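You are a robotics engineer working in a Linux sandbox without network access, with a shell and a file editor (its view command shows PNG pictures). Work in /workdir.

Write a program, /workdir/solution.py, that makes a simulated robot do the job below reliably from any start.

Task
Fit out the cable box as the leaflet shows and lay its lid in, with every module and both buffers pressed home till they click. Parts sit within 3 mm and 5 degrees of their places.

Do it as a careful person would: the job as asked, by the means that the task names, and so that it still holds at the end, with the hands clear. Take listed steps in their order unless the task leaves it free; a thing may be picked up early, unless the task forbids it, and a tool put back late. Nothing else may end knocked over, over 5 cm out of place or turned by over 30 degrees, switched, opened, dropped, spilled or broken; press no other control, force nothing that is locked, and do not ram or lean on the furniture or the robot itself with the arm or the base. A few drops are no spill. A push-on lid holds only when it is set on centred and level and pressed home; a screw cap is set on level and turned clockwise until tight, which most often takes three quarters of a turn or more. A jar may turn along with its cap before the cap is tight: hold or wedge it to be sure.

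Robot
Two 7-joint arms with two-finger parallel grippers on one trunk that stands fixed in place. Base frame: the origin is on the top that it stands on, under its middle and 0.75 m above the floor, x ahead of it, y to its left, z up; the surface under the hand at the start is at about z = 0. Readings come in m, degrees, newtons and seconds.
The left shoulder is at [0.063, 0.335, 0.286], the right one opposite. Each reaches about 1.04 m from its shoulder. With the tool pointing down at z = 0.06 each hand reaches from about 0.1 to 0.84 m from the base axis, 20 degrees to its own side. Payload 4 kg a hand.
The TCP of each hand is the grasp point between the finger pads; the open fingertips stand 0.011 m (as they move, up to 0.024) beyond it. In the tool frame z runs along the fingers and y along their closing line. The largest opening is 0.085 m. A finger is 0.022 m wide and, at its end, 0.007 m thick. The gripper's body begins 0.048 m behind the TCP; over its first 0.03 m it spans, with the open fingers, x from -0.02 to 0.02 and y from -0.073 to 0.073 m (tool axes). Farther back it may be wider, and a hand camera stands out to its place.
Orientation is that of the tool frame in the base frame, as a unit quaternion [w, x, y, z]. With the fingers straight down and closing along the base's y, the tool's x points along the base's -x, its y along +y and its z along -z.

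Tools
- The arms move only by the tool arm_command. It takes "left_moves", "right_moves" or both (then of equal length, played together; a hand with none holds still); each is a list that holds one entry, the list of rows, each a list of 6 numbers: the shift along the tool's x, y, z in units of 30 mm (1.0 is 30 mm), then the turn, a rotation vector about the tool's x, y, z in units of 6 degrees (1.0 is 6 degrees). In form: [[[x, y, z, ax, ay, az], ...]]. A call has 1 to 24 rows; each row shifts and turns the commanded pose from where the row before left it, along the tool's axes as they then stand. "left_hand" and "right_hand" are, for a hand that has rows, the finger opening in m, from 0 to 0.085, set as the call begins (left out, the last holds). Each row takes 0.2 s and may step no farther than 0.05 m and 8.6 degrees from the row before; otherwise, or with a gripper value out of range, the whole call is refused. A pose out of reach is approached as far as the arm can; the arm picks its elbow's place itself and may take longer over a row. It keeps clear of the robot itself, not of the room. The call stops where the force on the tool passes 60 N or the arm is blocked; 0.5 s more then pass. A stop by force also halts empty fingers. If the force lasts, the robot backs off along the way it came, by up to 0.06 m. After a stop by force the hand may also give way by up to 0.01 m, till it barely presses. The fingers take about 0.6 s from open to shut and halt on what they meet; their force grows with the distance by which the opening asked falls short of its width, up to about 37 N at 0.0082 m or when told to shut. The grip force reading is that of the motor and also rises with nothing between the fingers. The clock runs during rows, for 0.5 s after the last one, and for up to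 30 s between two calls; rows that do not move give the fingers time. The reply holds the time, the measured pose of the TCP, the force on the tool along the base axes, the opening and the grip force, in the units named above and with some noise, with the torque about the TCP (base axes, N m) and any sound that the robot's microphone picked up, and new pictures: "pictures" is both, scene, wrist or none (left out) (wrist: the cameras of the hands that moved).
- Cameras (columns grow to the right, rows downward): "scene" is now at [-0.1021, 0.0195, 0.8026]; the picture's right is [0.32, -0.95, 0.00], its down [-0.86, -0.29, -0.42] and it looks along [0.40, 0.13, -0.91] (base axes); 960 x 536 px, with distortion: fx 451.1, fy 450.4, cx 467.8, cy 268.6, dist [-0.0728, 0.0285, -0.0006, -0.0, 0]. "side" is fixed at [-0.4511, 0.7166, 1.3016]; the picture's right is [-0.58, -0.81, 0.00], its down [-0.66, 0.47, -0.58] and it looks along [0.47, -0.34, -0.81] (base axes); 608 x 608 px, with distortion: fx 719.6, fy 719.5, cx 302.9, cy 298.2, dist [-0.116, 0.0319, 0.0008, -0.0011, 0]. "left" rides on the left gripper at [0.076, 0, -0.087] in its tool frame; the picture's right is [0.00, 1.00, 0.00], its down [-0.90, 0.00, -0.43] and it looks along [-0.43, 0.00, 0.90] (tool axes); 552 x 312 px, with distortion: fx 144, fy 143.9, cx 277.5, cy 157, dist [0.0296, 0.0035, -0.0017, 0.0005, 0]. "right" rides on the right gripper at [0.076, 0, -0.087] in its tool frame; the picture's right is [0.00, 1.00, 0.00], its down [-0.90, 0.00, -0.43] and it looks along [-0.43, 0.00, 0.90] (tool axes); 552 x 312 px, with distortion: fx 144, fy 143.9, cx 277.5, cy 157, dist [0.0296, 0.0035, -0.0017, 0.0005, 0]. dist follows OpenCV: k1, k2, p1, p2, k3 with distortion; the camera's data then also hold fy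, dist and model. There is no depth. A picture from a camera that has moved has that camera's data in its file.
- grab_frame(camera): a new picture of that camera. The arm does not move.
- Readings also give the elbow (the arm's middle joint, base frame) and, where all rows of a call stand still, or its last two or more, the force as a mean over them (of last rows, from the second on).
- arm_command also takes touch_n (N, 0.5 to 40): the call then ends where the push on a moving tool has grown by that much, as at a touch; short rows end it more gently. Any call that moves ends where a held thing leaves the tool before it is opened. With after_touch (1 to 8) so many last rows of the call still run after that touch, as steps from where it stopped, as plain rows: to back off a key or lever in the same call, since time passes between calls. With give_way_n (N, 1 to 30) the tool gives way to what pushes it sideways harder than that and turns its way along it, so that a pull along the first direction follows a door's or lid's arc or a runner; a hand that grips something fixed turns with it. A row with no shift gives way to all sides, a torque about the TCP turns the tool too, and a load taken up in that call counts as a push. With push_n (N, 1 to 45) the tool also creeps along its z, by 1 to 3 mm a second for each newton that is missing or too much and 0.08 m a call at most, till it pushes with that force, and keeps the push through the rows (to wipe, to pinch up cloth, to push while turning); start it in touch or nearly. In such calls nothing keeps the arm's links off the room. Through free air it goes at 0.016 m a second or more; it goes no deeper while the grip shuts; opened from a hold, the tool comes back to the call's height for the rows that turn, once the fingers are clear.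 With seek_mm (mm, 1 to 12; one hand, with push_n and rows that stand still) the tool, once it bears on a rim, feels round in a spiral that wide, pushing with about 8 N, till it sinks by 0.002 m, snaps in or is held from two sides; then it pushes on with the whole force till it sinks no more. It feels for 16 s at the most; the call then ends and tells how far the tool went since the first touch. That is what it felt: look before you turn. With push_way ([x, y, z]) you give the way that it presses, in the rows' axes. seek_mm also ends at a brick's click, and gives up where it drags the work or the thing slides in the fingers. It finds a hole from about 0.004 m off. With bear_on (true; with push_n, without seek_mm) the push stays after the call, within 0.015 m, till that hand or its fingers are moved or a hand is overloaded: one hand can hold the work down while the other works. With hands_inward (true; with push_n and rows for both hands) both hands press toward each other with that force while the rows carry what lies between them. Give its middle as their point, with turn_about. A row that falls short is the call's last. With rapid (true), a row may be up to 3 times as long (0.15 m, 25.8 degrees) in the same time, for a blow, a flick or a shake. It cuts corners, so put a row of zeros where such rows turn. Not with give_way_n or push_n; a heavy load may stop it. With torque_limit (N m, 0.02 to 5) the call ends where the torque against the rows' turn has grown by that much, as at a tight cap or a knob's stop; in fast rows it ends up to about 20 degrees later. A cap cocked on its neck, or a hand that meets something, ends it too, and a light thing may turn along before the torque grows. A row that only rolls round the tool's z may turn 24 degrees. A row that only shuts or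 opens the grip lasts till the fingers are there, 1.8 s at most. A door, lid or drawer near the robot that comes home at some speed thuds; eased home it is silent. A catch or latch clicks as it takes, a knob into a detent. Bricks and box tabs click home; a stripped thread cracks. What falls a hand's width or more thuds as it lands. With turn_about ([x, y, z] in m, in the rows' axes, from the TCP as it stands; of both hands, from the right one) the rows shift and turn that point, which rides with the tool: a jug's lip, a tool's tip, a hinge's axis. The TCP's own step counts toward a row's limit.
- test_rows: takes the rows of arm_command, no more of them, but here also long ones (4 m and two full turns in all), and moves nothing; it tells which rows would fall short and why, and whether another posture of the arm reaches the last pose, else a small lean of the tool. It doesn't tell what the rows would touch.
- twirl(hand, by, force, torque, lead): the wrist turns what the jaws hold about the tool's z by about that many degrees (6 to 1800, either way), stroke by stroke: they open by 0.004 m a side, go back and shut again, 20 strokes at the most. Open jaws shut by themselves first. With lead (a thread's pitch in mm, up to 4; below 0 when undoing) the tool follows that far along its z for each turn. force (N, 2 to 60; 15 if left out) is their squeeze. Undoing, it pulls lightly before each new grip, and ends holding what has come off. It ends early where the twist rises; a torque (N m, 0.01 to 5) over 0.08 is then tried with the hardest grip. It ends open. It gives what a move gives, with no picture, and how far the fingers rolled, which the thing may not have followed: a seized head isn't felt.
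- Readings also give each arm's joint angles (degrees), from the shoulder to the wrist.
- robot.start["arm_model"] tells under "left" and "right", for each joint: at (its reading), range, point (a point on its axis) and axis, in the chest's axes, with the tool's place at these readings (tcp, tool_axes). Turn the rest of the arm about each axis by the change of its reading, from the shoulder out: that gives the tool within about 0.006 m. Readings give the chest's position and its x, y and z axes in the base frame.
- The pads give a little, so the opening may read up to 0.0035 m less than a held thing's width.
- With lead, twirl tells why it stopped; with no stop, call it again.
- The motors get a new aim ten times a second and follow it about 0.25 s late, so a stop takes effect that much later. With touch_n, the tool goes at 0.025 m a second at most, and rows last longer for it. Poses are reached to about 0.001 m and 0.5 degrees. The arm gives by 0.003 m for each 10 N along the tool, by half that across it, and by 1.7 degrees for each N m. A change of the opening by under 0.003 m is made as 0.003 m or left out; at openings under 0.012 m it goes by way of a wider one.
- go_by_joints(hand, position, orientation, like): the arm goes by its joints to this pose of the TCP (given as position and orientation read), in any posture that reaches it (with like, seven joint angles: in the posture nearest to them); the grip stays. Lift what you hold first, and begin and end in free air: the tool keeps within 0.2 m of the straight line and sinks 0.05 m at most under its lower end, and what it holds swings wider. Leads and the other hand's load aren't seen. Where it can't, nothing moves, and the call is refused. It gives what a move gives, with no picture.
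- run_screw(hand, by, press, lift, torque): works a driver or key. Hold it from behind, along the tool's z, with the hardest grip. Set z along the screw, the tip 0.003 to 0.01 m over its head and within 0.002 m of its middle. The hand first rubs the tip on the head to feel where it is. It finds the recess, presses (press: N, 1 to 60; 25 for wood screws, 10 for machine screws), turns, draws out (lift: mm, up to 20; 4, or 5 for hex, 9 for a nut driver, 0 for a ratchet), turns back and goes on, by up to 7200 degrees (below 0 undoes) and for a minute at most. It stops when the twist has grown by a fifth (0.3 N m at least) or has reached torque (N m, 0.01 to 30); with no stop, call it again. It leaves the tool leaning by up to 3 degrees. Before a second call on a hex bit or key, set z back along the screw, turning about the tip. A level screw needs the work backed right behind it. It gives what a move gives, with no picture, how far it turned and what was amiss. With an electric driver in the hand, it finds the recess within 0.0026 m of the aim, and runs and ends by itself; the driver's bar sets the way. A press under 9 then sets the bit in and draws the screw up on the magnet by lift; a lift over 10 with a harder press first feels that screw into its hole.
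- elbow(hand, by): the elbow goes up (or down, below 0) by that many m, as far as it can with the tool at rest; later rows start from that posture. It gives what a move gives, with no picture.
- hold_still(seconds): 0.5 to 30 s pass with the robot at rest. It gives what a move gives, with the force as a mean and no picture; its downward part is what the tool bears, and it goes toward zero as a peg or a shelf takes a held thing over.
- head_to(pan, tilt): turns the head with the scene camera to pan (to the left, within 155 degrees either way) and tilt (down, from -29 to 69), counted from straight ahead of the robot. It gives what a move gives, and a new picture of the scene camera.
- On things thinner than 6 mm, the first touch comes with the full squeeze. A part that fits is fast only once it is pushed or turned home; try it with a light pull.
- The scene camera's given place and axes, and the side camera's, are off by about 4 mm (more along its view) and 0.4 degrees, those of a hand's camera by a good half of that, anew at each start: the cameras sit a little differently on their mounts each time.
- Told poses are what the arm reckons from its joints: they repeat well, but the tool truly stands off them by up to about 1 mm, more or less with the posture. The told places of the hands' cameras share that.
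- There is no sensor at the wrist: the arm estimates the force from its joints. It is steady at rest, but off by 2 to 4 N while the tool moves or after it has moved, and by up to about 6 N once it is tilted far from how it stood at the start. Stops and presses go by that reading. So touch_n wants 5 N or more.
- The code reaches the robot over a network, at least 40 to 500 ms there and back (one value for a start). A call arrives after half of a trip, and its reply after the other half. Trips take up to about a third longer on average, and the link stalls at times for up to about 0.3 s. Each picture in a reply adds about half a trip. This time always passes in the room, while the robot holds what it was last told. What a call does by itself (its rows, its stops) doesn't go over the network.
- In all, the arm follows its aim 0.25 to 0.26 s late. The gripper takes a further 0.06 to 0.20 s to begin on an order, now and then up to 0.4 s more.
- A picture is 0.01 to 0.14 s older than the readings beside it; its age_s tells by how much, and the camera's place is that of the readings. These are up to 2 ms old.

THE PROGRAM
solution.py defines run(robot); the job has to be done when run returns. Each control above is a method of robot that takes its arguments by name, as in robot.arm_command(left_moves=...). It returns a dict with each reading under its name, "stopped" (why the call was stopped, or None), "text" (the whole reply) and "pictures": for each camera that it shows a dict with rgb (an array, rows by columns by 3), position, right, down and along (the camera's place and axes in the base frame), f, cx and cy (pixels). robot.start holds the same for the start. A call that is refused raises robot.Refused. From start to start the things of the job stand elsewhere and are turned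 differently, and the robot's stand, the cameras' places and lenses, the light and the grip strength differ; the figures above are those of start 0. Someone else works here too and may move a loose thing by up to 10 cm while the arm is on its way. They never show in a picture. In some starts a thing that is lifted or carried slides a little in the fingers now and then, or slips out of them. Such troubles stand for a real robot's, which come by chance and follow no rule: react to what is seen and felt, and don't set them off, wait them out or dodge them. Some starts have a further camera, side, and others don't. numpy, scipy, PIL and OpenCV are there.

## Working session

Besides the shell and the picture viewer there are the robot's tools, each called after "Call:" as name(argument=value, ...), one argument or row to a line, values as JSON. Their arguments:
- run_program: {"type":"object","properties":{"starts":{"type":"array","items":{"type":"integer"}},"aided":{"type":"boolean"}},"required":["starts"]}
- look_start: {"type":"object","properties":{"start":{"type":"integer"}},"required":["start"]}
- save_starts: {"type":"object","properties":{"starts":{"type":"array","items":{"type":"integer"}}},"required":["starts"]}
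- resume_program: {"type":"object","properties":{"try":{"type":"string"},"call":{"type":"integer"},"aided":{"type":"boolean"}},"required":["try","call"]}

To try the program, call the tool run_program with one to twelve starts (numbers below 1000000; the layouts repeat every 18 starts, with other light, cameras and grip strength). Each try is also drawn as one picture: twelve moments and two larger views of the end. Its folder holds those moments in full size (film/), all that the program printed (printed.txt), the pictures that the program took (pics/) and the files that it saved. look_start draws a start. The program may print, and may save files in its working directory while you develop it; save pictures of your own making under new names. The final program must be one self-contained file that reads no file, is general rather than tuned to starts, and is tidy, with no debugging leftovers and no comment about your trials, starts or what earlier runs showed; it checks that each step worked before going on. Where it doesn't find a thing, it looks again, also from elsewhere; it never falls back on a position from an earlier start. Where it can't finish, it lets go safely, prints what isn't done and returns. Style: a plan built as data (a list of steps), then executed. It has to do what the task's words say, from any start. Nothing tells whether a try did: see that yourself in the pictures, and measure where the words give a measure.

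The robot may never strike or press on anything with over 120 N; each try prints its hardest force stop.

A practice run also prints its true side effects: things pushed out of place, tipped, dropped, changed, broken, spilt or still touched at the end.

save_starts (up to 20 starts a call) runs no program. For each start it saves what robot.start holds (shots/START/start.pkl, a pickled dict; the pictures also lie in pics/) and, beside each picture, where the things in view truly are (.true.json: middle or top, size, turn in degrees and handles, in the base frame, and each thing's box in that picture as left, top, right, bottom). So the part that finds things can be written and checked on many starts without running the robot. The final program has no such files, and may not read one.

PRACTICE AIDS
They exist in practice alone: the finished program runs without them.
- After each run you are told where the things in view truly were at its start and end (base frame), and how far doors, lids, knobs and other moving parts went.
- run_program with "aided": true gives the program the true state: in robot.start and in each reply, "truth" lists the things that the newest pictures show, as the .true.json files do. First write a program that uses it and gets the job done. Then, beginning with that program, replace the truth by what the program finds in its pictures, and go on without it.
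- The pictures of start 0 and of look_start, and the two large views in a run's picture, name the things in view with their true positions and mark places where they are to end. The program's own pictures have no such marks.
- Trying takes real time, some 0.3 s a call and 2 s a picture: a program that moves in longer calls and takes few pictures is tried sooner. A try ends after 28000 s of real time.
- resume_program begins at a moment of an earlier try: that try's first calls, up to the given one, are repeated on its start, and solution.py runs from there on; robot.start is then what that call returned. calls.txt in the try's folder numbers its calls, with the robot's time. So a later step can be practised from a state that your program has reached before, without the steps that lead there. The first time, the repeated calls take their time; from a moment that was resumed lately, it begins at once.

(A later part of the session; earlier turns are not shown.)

Call:
run_program(
  starts=[80,81,82,83,84,85],
  aided=true,
)

```text
start 80: the program ran to its end; ended at 3698 s after 1472 calls; force stops 0; side effects: none; picture: runs/036_start80/film.png
truly, at the start (base frame, m): 
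truly, at the end (base frame, m): cable box middle [0.292, -0.133, 0.025], turned -89.0 degrees; cord grommet middle [0.148, -0.048, 0.011], turned -158.0 degrees; cord grommet middle [0.202, 0.415, 0.011], turned 97.0 degrees; flap frame middle [0.431, 0.088, 0.007], turned -84.0 degrees; flap lid middle [0.472, -0.333, 0.005], turned -89.0 degrees; switch module middle [0.301, -0.023, 0.021], turned 91.0 degrees; socket module middle [0.303, -0.078, 0.021], turned -89.0 degrees; socket module middle [0.304, -0.133, 0.021], turned 91.0 degrees; charger module middle [0.306, -0.188, 0.021], turned 92.0 degrees; data module middle [0.353, -0.359, 0.018], turned -109.0 degrees; lid buffer middle [0.285, 0.06, 0.002], turned -67.0 degrees; lid buffer middle [0.176, -0.14, 0.002], turned 120.0 degrees
the data module is not to be found.
the data module is not to be found.
the data module is not to be found.
the data module is not to be found.
the data module is not to be found.
the data module is not to be found.
the data module is not to be found.
DEV CAP

start 81: the program ran to its end; ended at 2028 s after 824 calls; force stops 2, the hardest at 67 N; side effects: none; picture: runs/036_start81/film.png
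truly, at the start (base frame, m): cable box middle [0.152, 0.066, 0.022], turned 97.0 degrees; cord grommet middle [-0.005, 0.098, 0.008], turned 108.0 degrees; cord grommet middle [0.13, 0.448, 0.008], turned -9.0 degrees; flap frame middle [0.439, 0.27, 0.004], turned -87.0 degrees; flap lid middle [0.447, -0.102, 0.002], turned -70.0 degrees; switch module middle [0.325, -0.338, 0.009], turned 139.0 degrees; socket module middle [0.479, -0.328, 0.009], turned 72.0 degrees; socket module middle [0.224, -0.199, 0.009], turned -176.0 degrees; charger module middle [0.143, -0.244, 0.009], turned 62.0 degrees; data module middle [0.288, -0.101, 0.009], turned 146.0 degrees; lid buffer middle [0.164, 0.31, -0.001], turned -163.0 degrees; lid buffer middle [0.284, 0.376, 0.001], turned 44.0 degrees; cable box leaflet middle [0.647, 0.086, 0.125], turned -86.0 degrees; buffer holder middle [0.253, 0.365, -0.001], turned -58.0 degrees
truly, at the end (base frame, m): cable box middle [0.156, 0.043, 0.022], turned 96.0 degrees; cord grommet middle [0.139, 0.2, 0.036], turned -84.0 degrees; flap frame middle [0.156, 0.043, 0.047], turned 96.0 degrees; flap lid middle [0.146, 0.042, 0.063], turned -84.0 degrees; data module middle [0.132, 0.151, 0.018], turned 96.0 degrees; lid buffer middle [0.205, -0.083, 0.045], turned 152.0 degrees; lid buffer middle [0.177, 0.176, 0.045], turned 94.0 degrees
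the buffer is not where it was.
no hand can press on the frame.
Done: lay the lid into the frame.

start 82: the program ran to its end; ended at 2119 s after 844 calls; force stops 0; side effects: none; picture: runs/036_start82/film.png
truly, at the start (base frame, m): cable box middle [0.265, -0.203, 0.019], turned -39.0 degrees; cord grommet middle [0.023, -0.254, 0.005], turned -16.0 degrees; cord grommet middle [0.212, -0.354, 0.005], turned -155.0 degrees; flap frame middle [0.207, 0.084, 0.001], turned -41.0 degrees; flap lid middle [0.476, -0.183, -0.001], turned -47.0 degrees; switch module middle [0.301, -0.436, 0.007], turned -135.0 degrees; socket module middle [0.431, -0.334, 0.007], turned -135.0 degrees; socket module middle [0.407, -0.481, 0.007], turned -36.0 degrees; charger module middle [0.255, -0.492, 0.007], turned -42.0 degrees; data module middle [0.61, -0.422, 0.007], turned 42.0 degrees; lid buffer middle [0.109, -0.057, -0.003], turned 119.0 degrees; lid buffer middle [0.161, -0.279, -0.003], turned -26.0 degrees; cable box leaflet middle [0.464, 0.108, 0.123], turned -42.0 degrees
truly, at the end (base frame, m): 
the socket is not where it was.
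the fingers did not close on the socket as they should.
the fingers did not close on the socket as they should.
the box is not where it was.
the fingers did not come down by the grommet as they should.
the fingers did not come down by the grommet as they should.
the fingers did not come down by the grommet as they should.
the fingers did not come down by the grommet as they should.
DEV CAP

start 83: the program ran to its end; ended at 1600 s after 551 calls; force stops 0; side effects: cbox holder was pushed out of place; cbox is still touched; cbox charger does not stay where it was left; picture: runs/036_start83/film.png
truly, at the start (base frame, m): cable box middle [0.257, -0.128, 0.02], turned -56.0 degrees; cord grommet middle [0.155, 0.372, 0.006], turned 43.0 degrees; cord grommet middle [0.094, 0.062, 0.006], turned 58.0 degrees; flap frame middle [0.291, 0.103, 0.002], turned -50.0 degrees; flap lid middle [0.522, -0.169, 0.0], turned -52.0 degrees; switch module middle [0.607, -0.387, 0.008], turned 132.0 degrees; socket module middle [0.376, -0.317, 0.008], turned -31.0 degrees; socket module middle [0.337, -0.562, 0.008], turned -8.0 degrees; charger module middle [0.203, -0.337, 0.008], turned -64.0 degrees; data module middle [0.36, -0.44, 0.008], turned 10.0 degrees; lid buffer middle [0.056, -0.187, -0.002], turned -126.0 degrees; lid buffer middle [0.041, 0.08, -0.002], turned -118.0 degrees; cable box leaflet middle [0.522, 0.126, 0.124], turned -49.0 degrees; buffer holder middle [0.15, 0.078, 0.009], turned -50.0 degrees
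truly, at the end (base frame, m): cable box middle [0.216, -0.052, 0.07], turned -39.0 degrees; cord grommet middle [0.155, 0.372, 0.006], turned 43.0 degrees; cord grommet middle [0.089, 0.067, 0.006], turned 56.0 degrees; flap frame middle [0.291, 0.103, 0.002], turned -50.0 degrees; flap lid middle [0.522, -0.169, 0.0], turned -52.0 degrees; switch module middle [0.143, 0.022, 0.031], turned 142.0 degrees; socket module middle [0.183, -0.011, 0.049], turned -39.0 degrees; socket module middle [0.224, -0.043, 0.066], turned 141.0 degrees; charger module middle [0.318, -0.103, 0.12], turned -34.0 degrees; data module middle [0.36, -0.44, 0.008], turned 10.0 degrees; lid buffer middle [-0.015, -0.184, -0.002], turned -28.0 degrees; lid buffer middle [0.041, 0.08, -0.002], turned -118.0 degrees; cable box leaflet middle [0.522, 0.126, 0.124], turned -49.0 degrees; buffer holder middle [0.102, 0.121, 0.009], turned -74.0 degrees
the fingers did not close on the charger as they should.
the fingers did not close on the charger as they should.
the fingers did not close on the charger as they should.
the fingers did not close on the charger as they should.
the fingers did not close on the charger as they should.
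the fingers did not close on the charger as they should.
the fingers did not close on the charger as they should.
the arm was blocked; the commanded pose is now the measured one.
DEV CAP

start 84: the program ran to its end; ended at 2833 s after 1109 calls; force stops 1, the hardest at 62 N; side effects: cbox frame is still touched; picture: runs/036_start84/film.png
truly, at the start (base frame, m): cable box middle [0.3, -0.291, 0.022], turned 38.0 degrees; cord grommet middle [-0.158, 0.151, 0.008], turned 80.0 degrees; cord grommet middle [0.252, -0.101, 0.008], turned 4.0 degrees; flap frame middle [0.222, 0.09, 0.004], turned -37.0 degrees; flap lid middle [0.581, -0.171, 0.002], turned -44.0 degrees; switch module middle [0.528, -0.606, 0.01], turned 118.0 degrees; socket module middle [0.492, -0.309, 0.01], turned -143.0 degrees; socket module middle [0.427, -0.412, 0.01], turned 102.0 degrees; charger module middle [0.404, -0.53, 0.01], turned -82.0 degrees; data module middle [0.606, -0.401, 0.01], turned -26.0 degrees; lid buffer middle [-0.035, -0.069, -0.001], turned -122.0 degrees; lid buffer middle [0.079, -0.247, -0.001], turned 91.0 degrees; cable box leaflet middle [0.516, 0.119, 0.126], turned -39.0 degrees
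truly, at the end (base frame, m): cable box middle [0.388, -0.263, 0.022], turned 102.0 degrees; cord grommet middle [0.353, -0.108, 0.036], turned -78.0 degrees; cord grommet middle [0.422, -0.418, 0.036], turned -78.0 degrees; flap frame middle [0.13, -0.135, 0.213], turned 94.0 degrees; flap lid middle [0.581, -0.171, 0.002], turned -44.0 degrees; switch module middle [0.4, -0.373, 0.019], turned 102.0 degrees; socket module middle [0.376, -0.265, 0.018], turned 103.0 degrees; socket module middle [0.388, -0.319, 0.018], turned -78.0 degrees; charger module middle [0.364, -0.212, 0.018], turned -77.0 degrees; data module middle [0.353, -0.158, 0.018], turned 103.0 degrees; lid buffer middle [0.397, -0.119, 0.004], turned -55.0 degrees; lid buffer middle [0.124, -0.269, 0.216], turned -102.0 degrees; buffer holder middle [0.114, 0.032, -0.001], turned -39.0 degrees
the left arm would fall short.
the buffer is not to be found.
the buffer is not to be found.
something is in the way of the buffer.
DEV CAP

start 85: the program ran to its end; ended at 1545 s after 696 calls; force stops 0; side effects: none; picture: runs/036_start85/film.png
truly, at the start (base frame, m): 
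truly, at the end (base frame, m): cable box middle [0.422, -0.238, 0.027], turned -95.0 degrees; cord grommet middle [0.407, -0.396, 0.041], turned 84.0 degrees; flap frame middle [0.422, -0.238, 0.052], turned -95.0 degrees; flap lid middle [0.433, -0.24, 0.068], turned -95.0 degrees; switch module middle [0.444, -0.13, 0.023], turned 85.0 degrees; socket module middle [0.434, -0.239, 0.023], turned -95.0 degrees; socket module middle [0.439, -0.184, 0.023], turned 85.0 degrees; charger module middle [0.429, -0.294, 0.023], turned -95.0 degrees; data module middle [0.423, -0.349, 0.023], turned 84.0 degrees; lid buffer middle [0.4, -0.106, 0.05], turned 47.0 degrees
the frame slipped out of the fingers.
Done: lay the lid into the frame.
```

```bash
cd /workdir && ls && wc -l src/* && ls runs 2>/dev/null | tail -20
```

```text
dev
pics
runs
shots
solution.py
src
start0
   103 src/10_geometry.py
   107 src/20_solids.py
   229 src/25_shapes.py
   122 src/30_view.py
   129 src/35_fit.py
    62 src/40_chain.py
   109 src/45_planner.py
    50 src/50_leaflet.py
    98 src/52_bench.py
   206 src/55_arm.py
    84 src/60_survey.py
   259 src/62_search.py
   142 src/64_scout.py
   195 src/70_grasps.py
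   297 src/75_work.py
    36 src/80_plan.py
  2228 total
029_start58
030_start58
031_start58
032_start58
033_start58
034_start72
034_start73
034_start74
034_start75
034_start76
034_start77
034_start78
034_start79
035_start58
036_start80
036_start81
036_start82
036_start83
036_start84
036_start85
```

```bash
cd /workdir && cat src/75_work.py src/80_plan.py
```

```text
# ---------------------------------------------------------------- handling the parts

ATTEMPTS = 16
GENTLY, FORCES = (12,), (25, 40, FORCE_STOP)


@dataclass(eq=False)
class Step:
    """Fit a part to its seat in the box. It meets the box `entry` over the seat and has found its opening once it is
    below `catch`. Where there is a flat `ledge` so far behind the opening, the part's height is first felt on it.
    A part that is to lie `flush` is afterwards felt against the frame."""
    words: str
    kind: Kind
    seat: np.ndarray
    entry: float
    catch: float
    clicks: bool = False
    ledge: float = 0.0
    flush: bool = False


class Fitter:
    """Carries out steps, and checks each before it goes on."""

    def __init__(self, body):
        self.body, self.bench, self.scout = body, body.bench, Scout(body)
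        self.box, self.approved = self.bench.the(BOX), pose()

    def prepare(self):
        """Find all things, and the table's height by touch."""
        self.scout.take_stock()
        probe = Thing(BUFFER)
        for spot in free_spots(self.body, probe)[:5]:
            probe.place = pose(spot)
            with suppress(Trouble):
                with self.fingertips_over(probe) as arm:
                    self.bench.level(self.feel_table(arm))
                self.scout.calibrate()
                return
        raise Trouble("the table's height could not be felt")

    def seat(self, step):
        return self.box.place @ step.seat

    def make_room(self, steps):
        """Shift the open box a little if the hands cannot get at all these steps' seats where it stands."""
        origin = self.box.place
        if self.bench.host is not self.box or apart(origin, self.approved) < 2.5 * MM:
            return
        for _ in range(3):
            take, place = box_shift(self.body, steps, origin)
            if take:
                with trying("shift the box"):
                    self.drag_box(take, place)
                self.scout.locate(self.box)
            if not take or apart(self.box.place, place) < 3 * MM:
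                break
        self.approved = self.box.place

    def drag_box(self, way, place):
        with self.coming_by(way) as arm:
            self.grip(arm, way, self.box)
            try:
                arm.glide(raised(arm.tool, 3 * MM))
                for _ in range(2):
                    goal = way.poses(place)[-1]
                    arm.glide(raised(goal, arm.tool[2, 3] - goal[2, 3]), 3 * MM, touch_n=40)
                arm.glide(raised(arm.tool, -3 * MM))
            finally:
                arm.release(way.opening)
                self.bench.move(self.box, pose((*self.box.place[:2, 3], place[2, 3]), place[:3, :3]))

    def regroup(self):
        """After trouble, find the box again if it is lost and lay down what a hand still holds."""
        if not self.box.found:
            self.scout.locate(self.bench.host)
        self.let_go()

    def carry_out(self, step):
        """Look at the part and do what it needs next, till it has clicked or sight and touch show it in its seat."""
        part = self.bench.loose(step.kind, self.seat(step))
        clicks, presses, felt, seated, progress = self.body.clicks, 0, np.inf, False, -1
        for attempt in range(ATTEMPTS):
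            with trying(step.words):
                self.regroup()
                self.scout.locate(part, doubted=(attempt - progress) % 4 == 0)
                aside, high, askew = misfit(part, self.seat(step))
                down = felt < (1.1 if step.flush else 2.3) * MM and presses >= 2 * step.clicks + step.flush
                if down and aside < 5 * MM and abs(high) < 4 * MM and askew < 8:
                    seated = True
                elif presses < 2 and aside < (3 + 2 * step.flush) * MM and abs(high) < step.catch + 2 * MM and askew < 20:
                    presses += 1
                    felt = self.press_on(part, step)
                else:
                    presses, felt = 0, np.inf
                    felt = self.bring(part, step)
                progress = attempt
            if seated or (step.clicks and self.body.clicks > clicks):
                part.place, part.found, part.fitted = self.seat(step), self.box.found, True
                return
        raise Trouble(f"the {part.kind.name} is not in its seat")

    def press_on(self, part, step):
        """Press a part into its seat with the fingertips. Gives how high over it the part is then felt."""
        host = self.bench.host
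        datum = self.press_top(host, host.place, GENTLY) if step.flush else 0
        felt = self.press_top(part, self.seat(step), FORCES if step.clicks else GENTLY) - datum
        part.place = raised(self.seat(step), max(felt, 0))
        return felt

    def press_top(self, thing, place, forces):
        """Press on a thing's top. Gives how much higher that is than with the thing in a place."""
        with self.fingertips_over(thing) as arm:
            arm.feel(raised(arm.tool, -25 * MM))
            self.press_home(arm, self.body.clicks, forces)
            return hand_solids(arm.opening).bottoms(arm.tool) - carry(place, thing.shape.corners)[:, 2].max()

    def bring(self, part, step):
        """Take a part to its seat or, where no one grasp leads there, to a stopover on the table.
        Gives how high over its seat it was felt to stop."""
        seat = self.seat(step)
        take, give, place = next_move(self.body, part, seat, step.entry)
        if not take:
            self.nudge(part)
            return np.inf
        with self.coming_by(take) as arm:
            self.grip(arm, take, part)
        if place is seat:
            return self.insert(give, step)
        self.lay_down(give, place)
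        return np.inf

    def nudge(self, part):
        """Shove or drag a part with the fingertips out of a corner where no hand can take it."""
        way, place = way_out(self.body, part)
        dragging = hand_solids(0).bottoms(way.stroke[-1]) > part.middle[2]
        with self.coming_by(way) as arm:
            if arm.feel(way.stroke[2], 5 * MM) or arm.feel(raised(way.stroke[-1], -9 * MM * dragging)) != dragging:
                raise Trouble(f"the fingers did not come down by the {part.kind.name} as they should")
            if dragging:
                arm.glide(raised(arm.tool, -1.2 * MM))
            stretch = (place - part.place)[:3, 3]
            arm.glide(pose(stretch + unit(stretch) * 8 * MM) @ arm.tool, 2.2 * MM, touch_n=2 * TOUCH)
            arm.feel(raised(arm.tool, 5 * MM) if dragging else raised(way.stroke[-1], 2 * MM), 5 * MM)
            part.place = place

    @contextmanager
    def coming_by(self, way):
        """Bring the arm to an approach's hover, and draw it back from wherever the work has ended."""
        arm = way.arm
        try:
            if not arm.held:
                arm.ready_fingers(way.opening)
            arm.travel(way.posture)
            if not arm.reaches(way.stroke[2::2]):
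                arm.failures += [way.stroke[-1]] * 3
                raise Trouble(f"the {arm.name} arm would fall short")
            try:
                yield arm
            finally:
                hover, _, mouth, _, _ = way.stroke
                if arm.tool[2, 3] < mouth[2, 3]:
                    arm.glide(raised(arm.tool, mouth[2, 3] - arm.tool[2, 3]), 6 * MM)
                arm.glide(hover)
        except Trouble:
            arm.failures.append(way.stroke[-1])
            raise

    @contextmanager
    def fingertips_over(self, part):
        ways = approaches(self.body.arms, part, part.place, part.shape.presses, laden=False).values()
        if not ways:
            raise Trouble(f"no hand can press on the {part.kind.name}")
        way = min(ways, key=lambda way: way.cost + 0.3 * way.arm.parked)
        with self.coming_by(way) as arm:
            arm.feel(way.stroke[-1], 5 * MM)
            yield arm

    def feel_table(self, arm):
        """Lower the fingertips onto the table and give its height."""
        hand = hand_solids(arm.opening)
        met = arm.feel(raised(arm.tool, self.bench.height - 12 * MM - hand.bottoms(arm.tool)))
        height = hand.bottoms(arm.tool)
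        if not met or height > self.bench.height + 10 * MM:
            raise Trouble("the fingers did not come down on the table")
        return height

    def grip(self, arm, way, part):
        """From the hover, look at the part once more, come down round it and close the fingers."""
        name, grasp = part.kind.name, way.grasp
        if not self.scout.refit(part, [arm.look()]):
            raise Trouble(f"the {name} is not where it was")
        hover, mouth, tool = way.poses(part.place)
        arm.glide(hover)
        blocked = arm.feel(mouth, 5 * MM)
        if not blocked and hand_solids(grasp.width).bottoms(tool) < self.bench.height + 2.5 * MM:
            rise = self.feel_table(arm) - self.bench.height
            tool = raised(tool, rise)
            blocked = abs(rise) > 3 * MM or (not grasp.light and arm.glide(tool))
        elif not blocked:
            blocked = arm.feel(tool, 3 * MM)
        if blocked:
            raise Trouble(f"the fingers met something on their way round the {name}")
        arm.spread(grasp.width - grasp.squeeze)
        if abs(arm.opening - grasp.width) > min(4.5 * MM, grasp.squeeze / 2):
            arm.spread(way.opening)
            raise Trouble(f"the fingers did not close on the {name} as they should")
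        arm.grasp = replace(grasp, tool=grasp.tool @ pose(within(tool, arm.tool[:3, 3]) * (1, 0, 1)))
        arm.held, arm.hold = part, inverse(arm.grasp.tool)

    def lay_down(self, way, place):
        """Set the held part on the table; a grommet without pressing, since it would bend."""
        with self.coming_by(way) as arm:
            mouth, tool = way.poses(place)[1], place @ way.like @ inverse(arm.hold)
            if arm.feel(mouth, 5 * MM) and apart(arm.tool, mouth) > 4 * MM:
                raise Trouble(f"something is in the way of the {arm.held.kind.name}")
            arm.feel(raised(tool, 0.3 * MM if arm.held.kind is GROMMET else -6 * MM))
            self.bench.move(arm.held, raised(place, self.bench.height - arm.held.shape.solids.bottoms(place)))
            arm.release(way.opening)

    def insert(self, way, step):
        with self.coming_by(way) as arm:
            if not any(self.enter(arm, way, step, swivel) for swivel in (0, 5, 2)):
                raise Trouble(f"the {step.kind.name} does not go in")
            part = arm.held
            arm.release(way.opening)
        _, felt, _ = misfit(part, self.seat(step))
        self.scout.refit(self.bench.host, [arm.look()])
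        part.place = self.seat(step)
        return felt

    def enter(self, arm, way, step, swivel):
        """Line the held part up over its seat by sight and let it down by feel. Tells whether it went in."""
        def goal(over, behind=0.0):
            return self.seat(step) @ shift(0, behind, over) @ way.like @ inverse(arm.hold)

        def height():
            return arm.tool[2, 3] - goal(0)[2, 3]

        for _ in range(2):
            views = [arm.look()] + ([] if step.kind.colour else self.body.overview())
            self.scout.study_hold(arm, views, swivel)
            if not self.scout.refit(self.bench.host, views):
                self.bench.lose(self.bench.host)
                raise Trouble("the box is not where it was")
            arm.feel(goal(step.entry + MOUTH), 5 * MM)
        if step.ledge:
            arm.feel(goal(step.entry + MOUTH, step.ledge), 3 * MM)
            if arm.feel(goal(0, step.ledge)):
                arm.hold = inverse(arm.tool) @ raised(arm.held.place, step.entry - height())
            arm.glide(raised(arm.tool, 3 * MM))
            arm.feel(goal(step.entry + 3 * MM), 3 * MM)
        arm.feel(goal(step.entry + 2 * MM))
        clicks = self.body.clicks
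        for leeway in (0, 2.5 * MM, 2.5 * MM):
            if leeway:
                arm.seek()
            arm.feel(raised(arm.tool, -height() - 6 * MM))
            if step.clicks and height() < min(step.catch + leeway, step.entry - MM):
                self.press_home(arm, clicks, FORCES[:2])
            if self.body.clicks > clicks or height() < (0.7 if leeway or step.clicks else 0.4) * step.catch:
                return True
        arm.glide(goal(step.entry + 2 * MOUTH))
        return False

    def press_home(self, arm, clicks, forces):
        """Press harder and harder till more than so many clicks have been heard."""
        for force in forces:
            arm.press(force)
            if self.body.clicks > clicks:
                break

    def let_go(self):
        """Lay down at a free spot whatever a hand holds."""
        for arm in self.body.arms:
            spots = free_spots(self.body, arm.held) if arm.held else []
            for spot in spots:
                ways = [(way, place) for place in stopovers(arm.held, spot)
                        for way in approaches([arm], arm.held, place, [arm.grasp]).values()] if arm.held else []
                if ways:
                    with suppress(Trouble):
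                        self.lay_down(*min(ways, key=lambda entry: entry[0].cost))


@contextmanager
def trying(words):
    try:
        yield
    except Trouble as trouble:
        print(f"While trying to {words}: {trouble}.")


def misfit(part, seat):
    """How far a part's middle lies beside and over its place in a seat, and by how much the part is turned."""
    x, y, z = within(seat, part.middle) - part.shape.middle
    turns = min((twist(seat @ like, part.place) for like in part.shape.likes), key=np.linalg.norm)
    return np.hypot(x, y), z, np.linalg.norm(turns[:2] if part.kind is BUFFER else turns)
# ---------------------------------------------------------------- the plan, as the leaflet has it

THINGS = (BOX, FRAME, LID, SWITCH, CHARGER, HOLDER, SOCKET, SOCKET, GROMMET, GROMMET, DATA, BUFFER, BUFFER)

PLAN = [
    Step("click the switch into bay 1", SWITCH, shift(-0.110, 0.012, 0.008), 16 * MM, 13 * MM, clicks=True),
    Step("click a socket into bay 2", SOCKET, shift(-0.055, 0.012, 0.008), 16 * MM, 13 * MM, clicks=True),
    Step("click a socket into bay 3", SOCKET, shift(0.0, 0.012, 0.008), 16 * MM, 13 * MM, clicks=True),
    Step("click the charger into bay 4", CHARGER, shift(0.055, 0.012, 0.008), 16 * MM, 13 * MM, clicks=True),
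    Step("click the data module into bay 5", DATA, shift(0.110, 0.012, 0.008), 16 * MM, 13 * MM, clicks=True),
    Step("slide a grommet into the left notch", GROMMET, shift(-0.1585, 0.0, 0.028), 30 * MM, 9 * MM),
    Step("slide a grommet into the right notch", GROMMET, shift(0.1585, 0.0, 0.028), 30 * MM, 9 * MM),
    Step("set the frame on the box", FRAME, shift(0.0, 0.0, 0.043), 15 * MM, 6 * MM),
    Step("click a buffer into the left hole", BUFFER, shift(-0.130, -0.035, 0.043), 5.7 * MM, 3.5 * MM, clicks=True, ledge=5.5 * MM),
    Step("click a buffer into the right hole", BUFFER, shift(0.130, -0.035, 0.043), 5.7 * MM, 3.5 * MM, clicks=True, ledge=5.5 * MM),
    Step("lay the lid into the frame", LID, shift(0.0, 0.010, 0.061), 4 * MM, 3.2 * MM, flush=True),
]


def run(robot):
    fitter = Fitter(Body(robot, Bench(THINGS)))
    steps = list(PLAN)
    try:
        fitter.prepare()
        while steps:
            fitter.make_room(steps)
            fitter.carry_out(steps[0])
            print(f"Done: {steps.pop(0).words}.")
    except Trouble as trouble:
        print(f"Stopped: {trouble}.")
        for step in steps:
            print(f"Not done: {step.words}.")
    fitter.let_go()
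    for arm in fitter.body.arms:
        with suppress(Trouble):
            arm.park()
```

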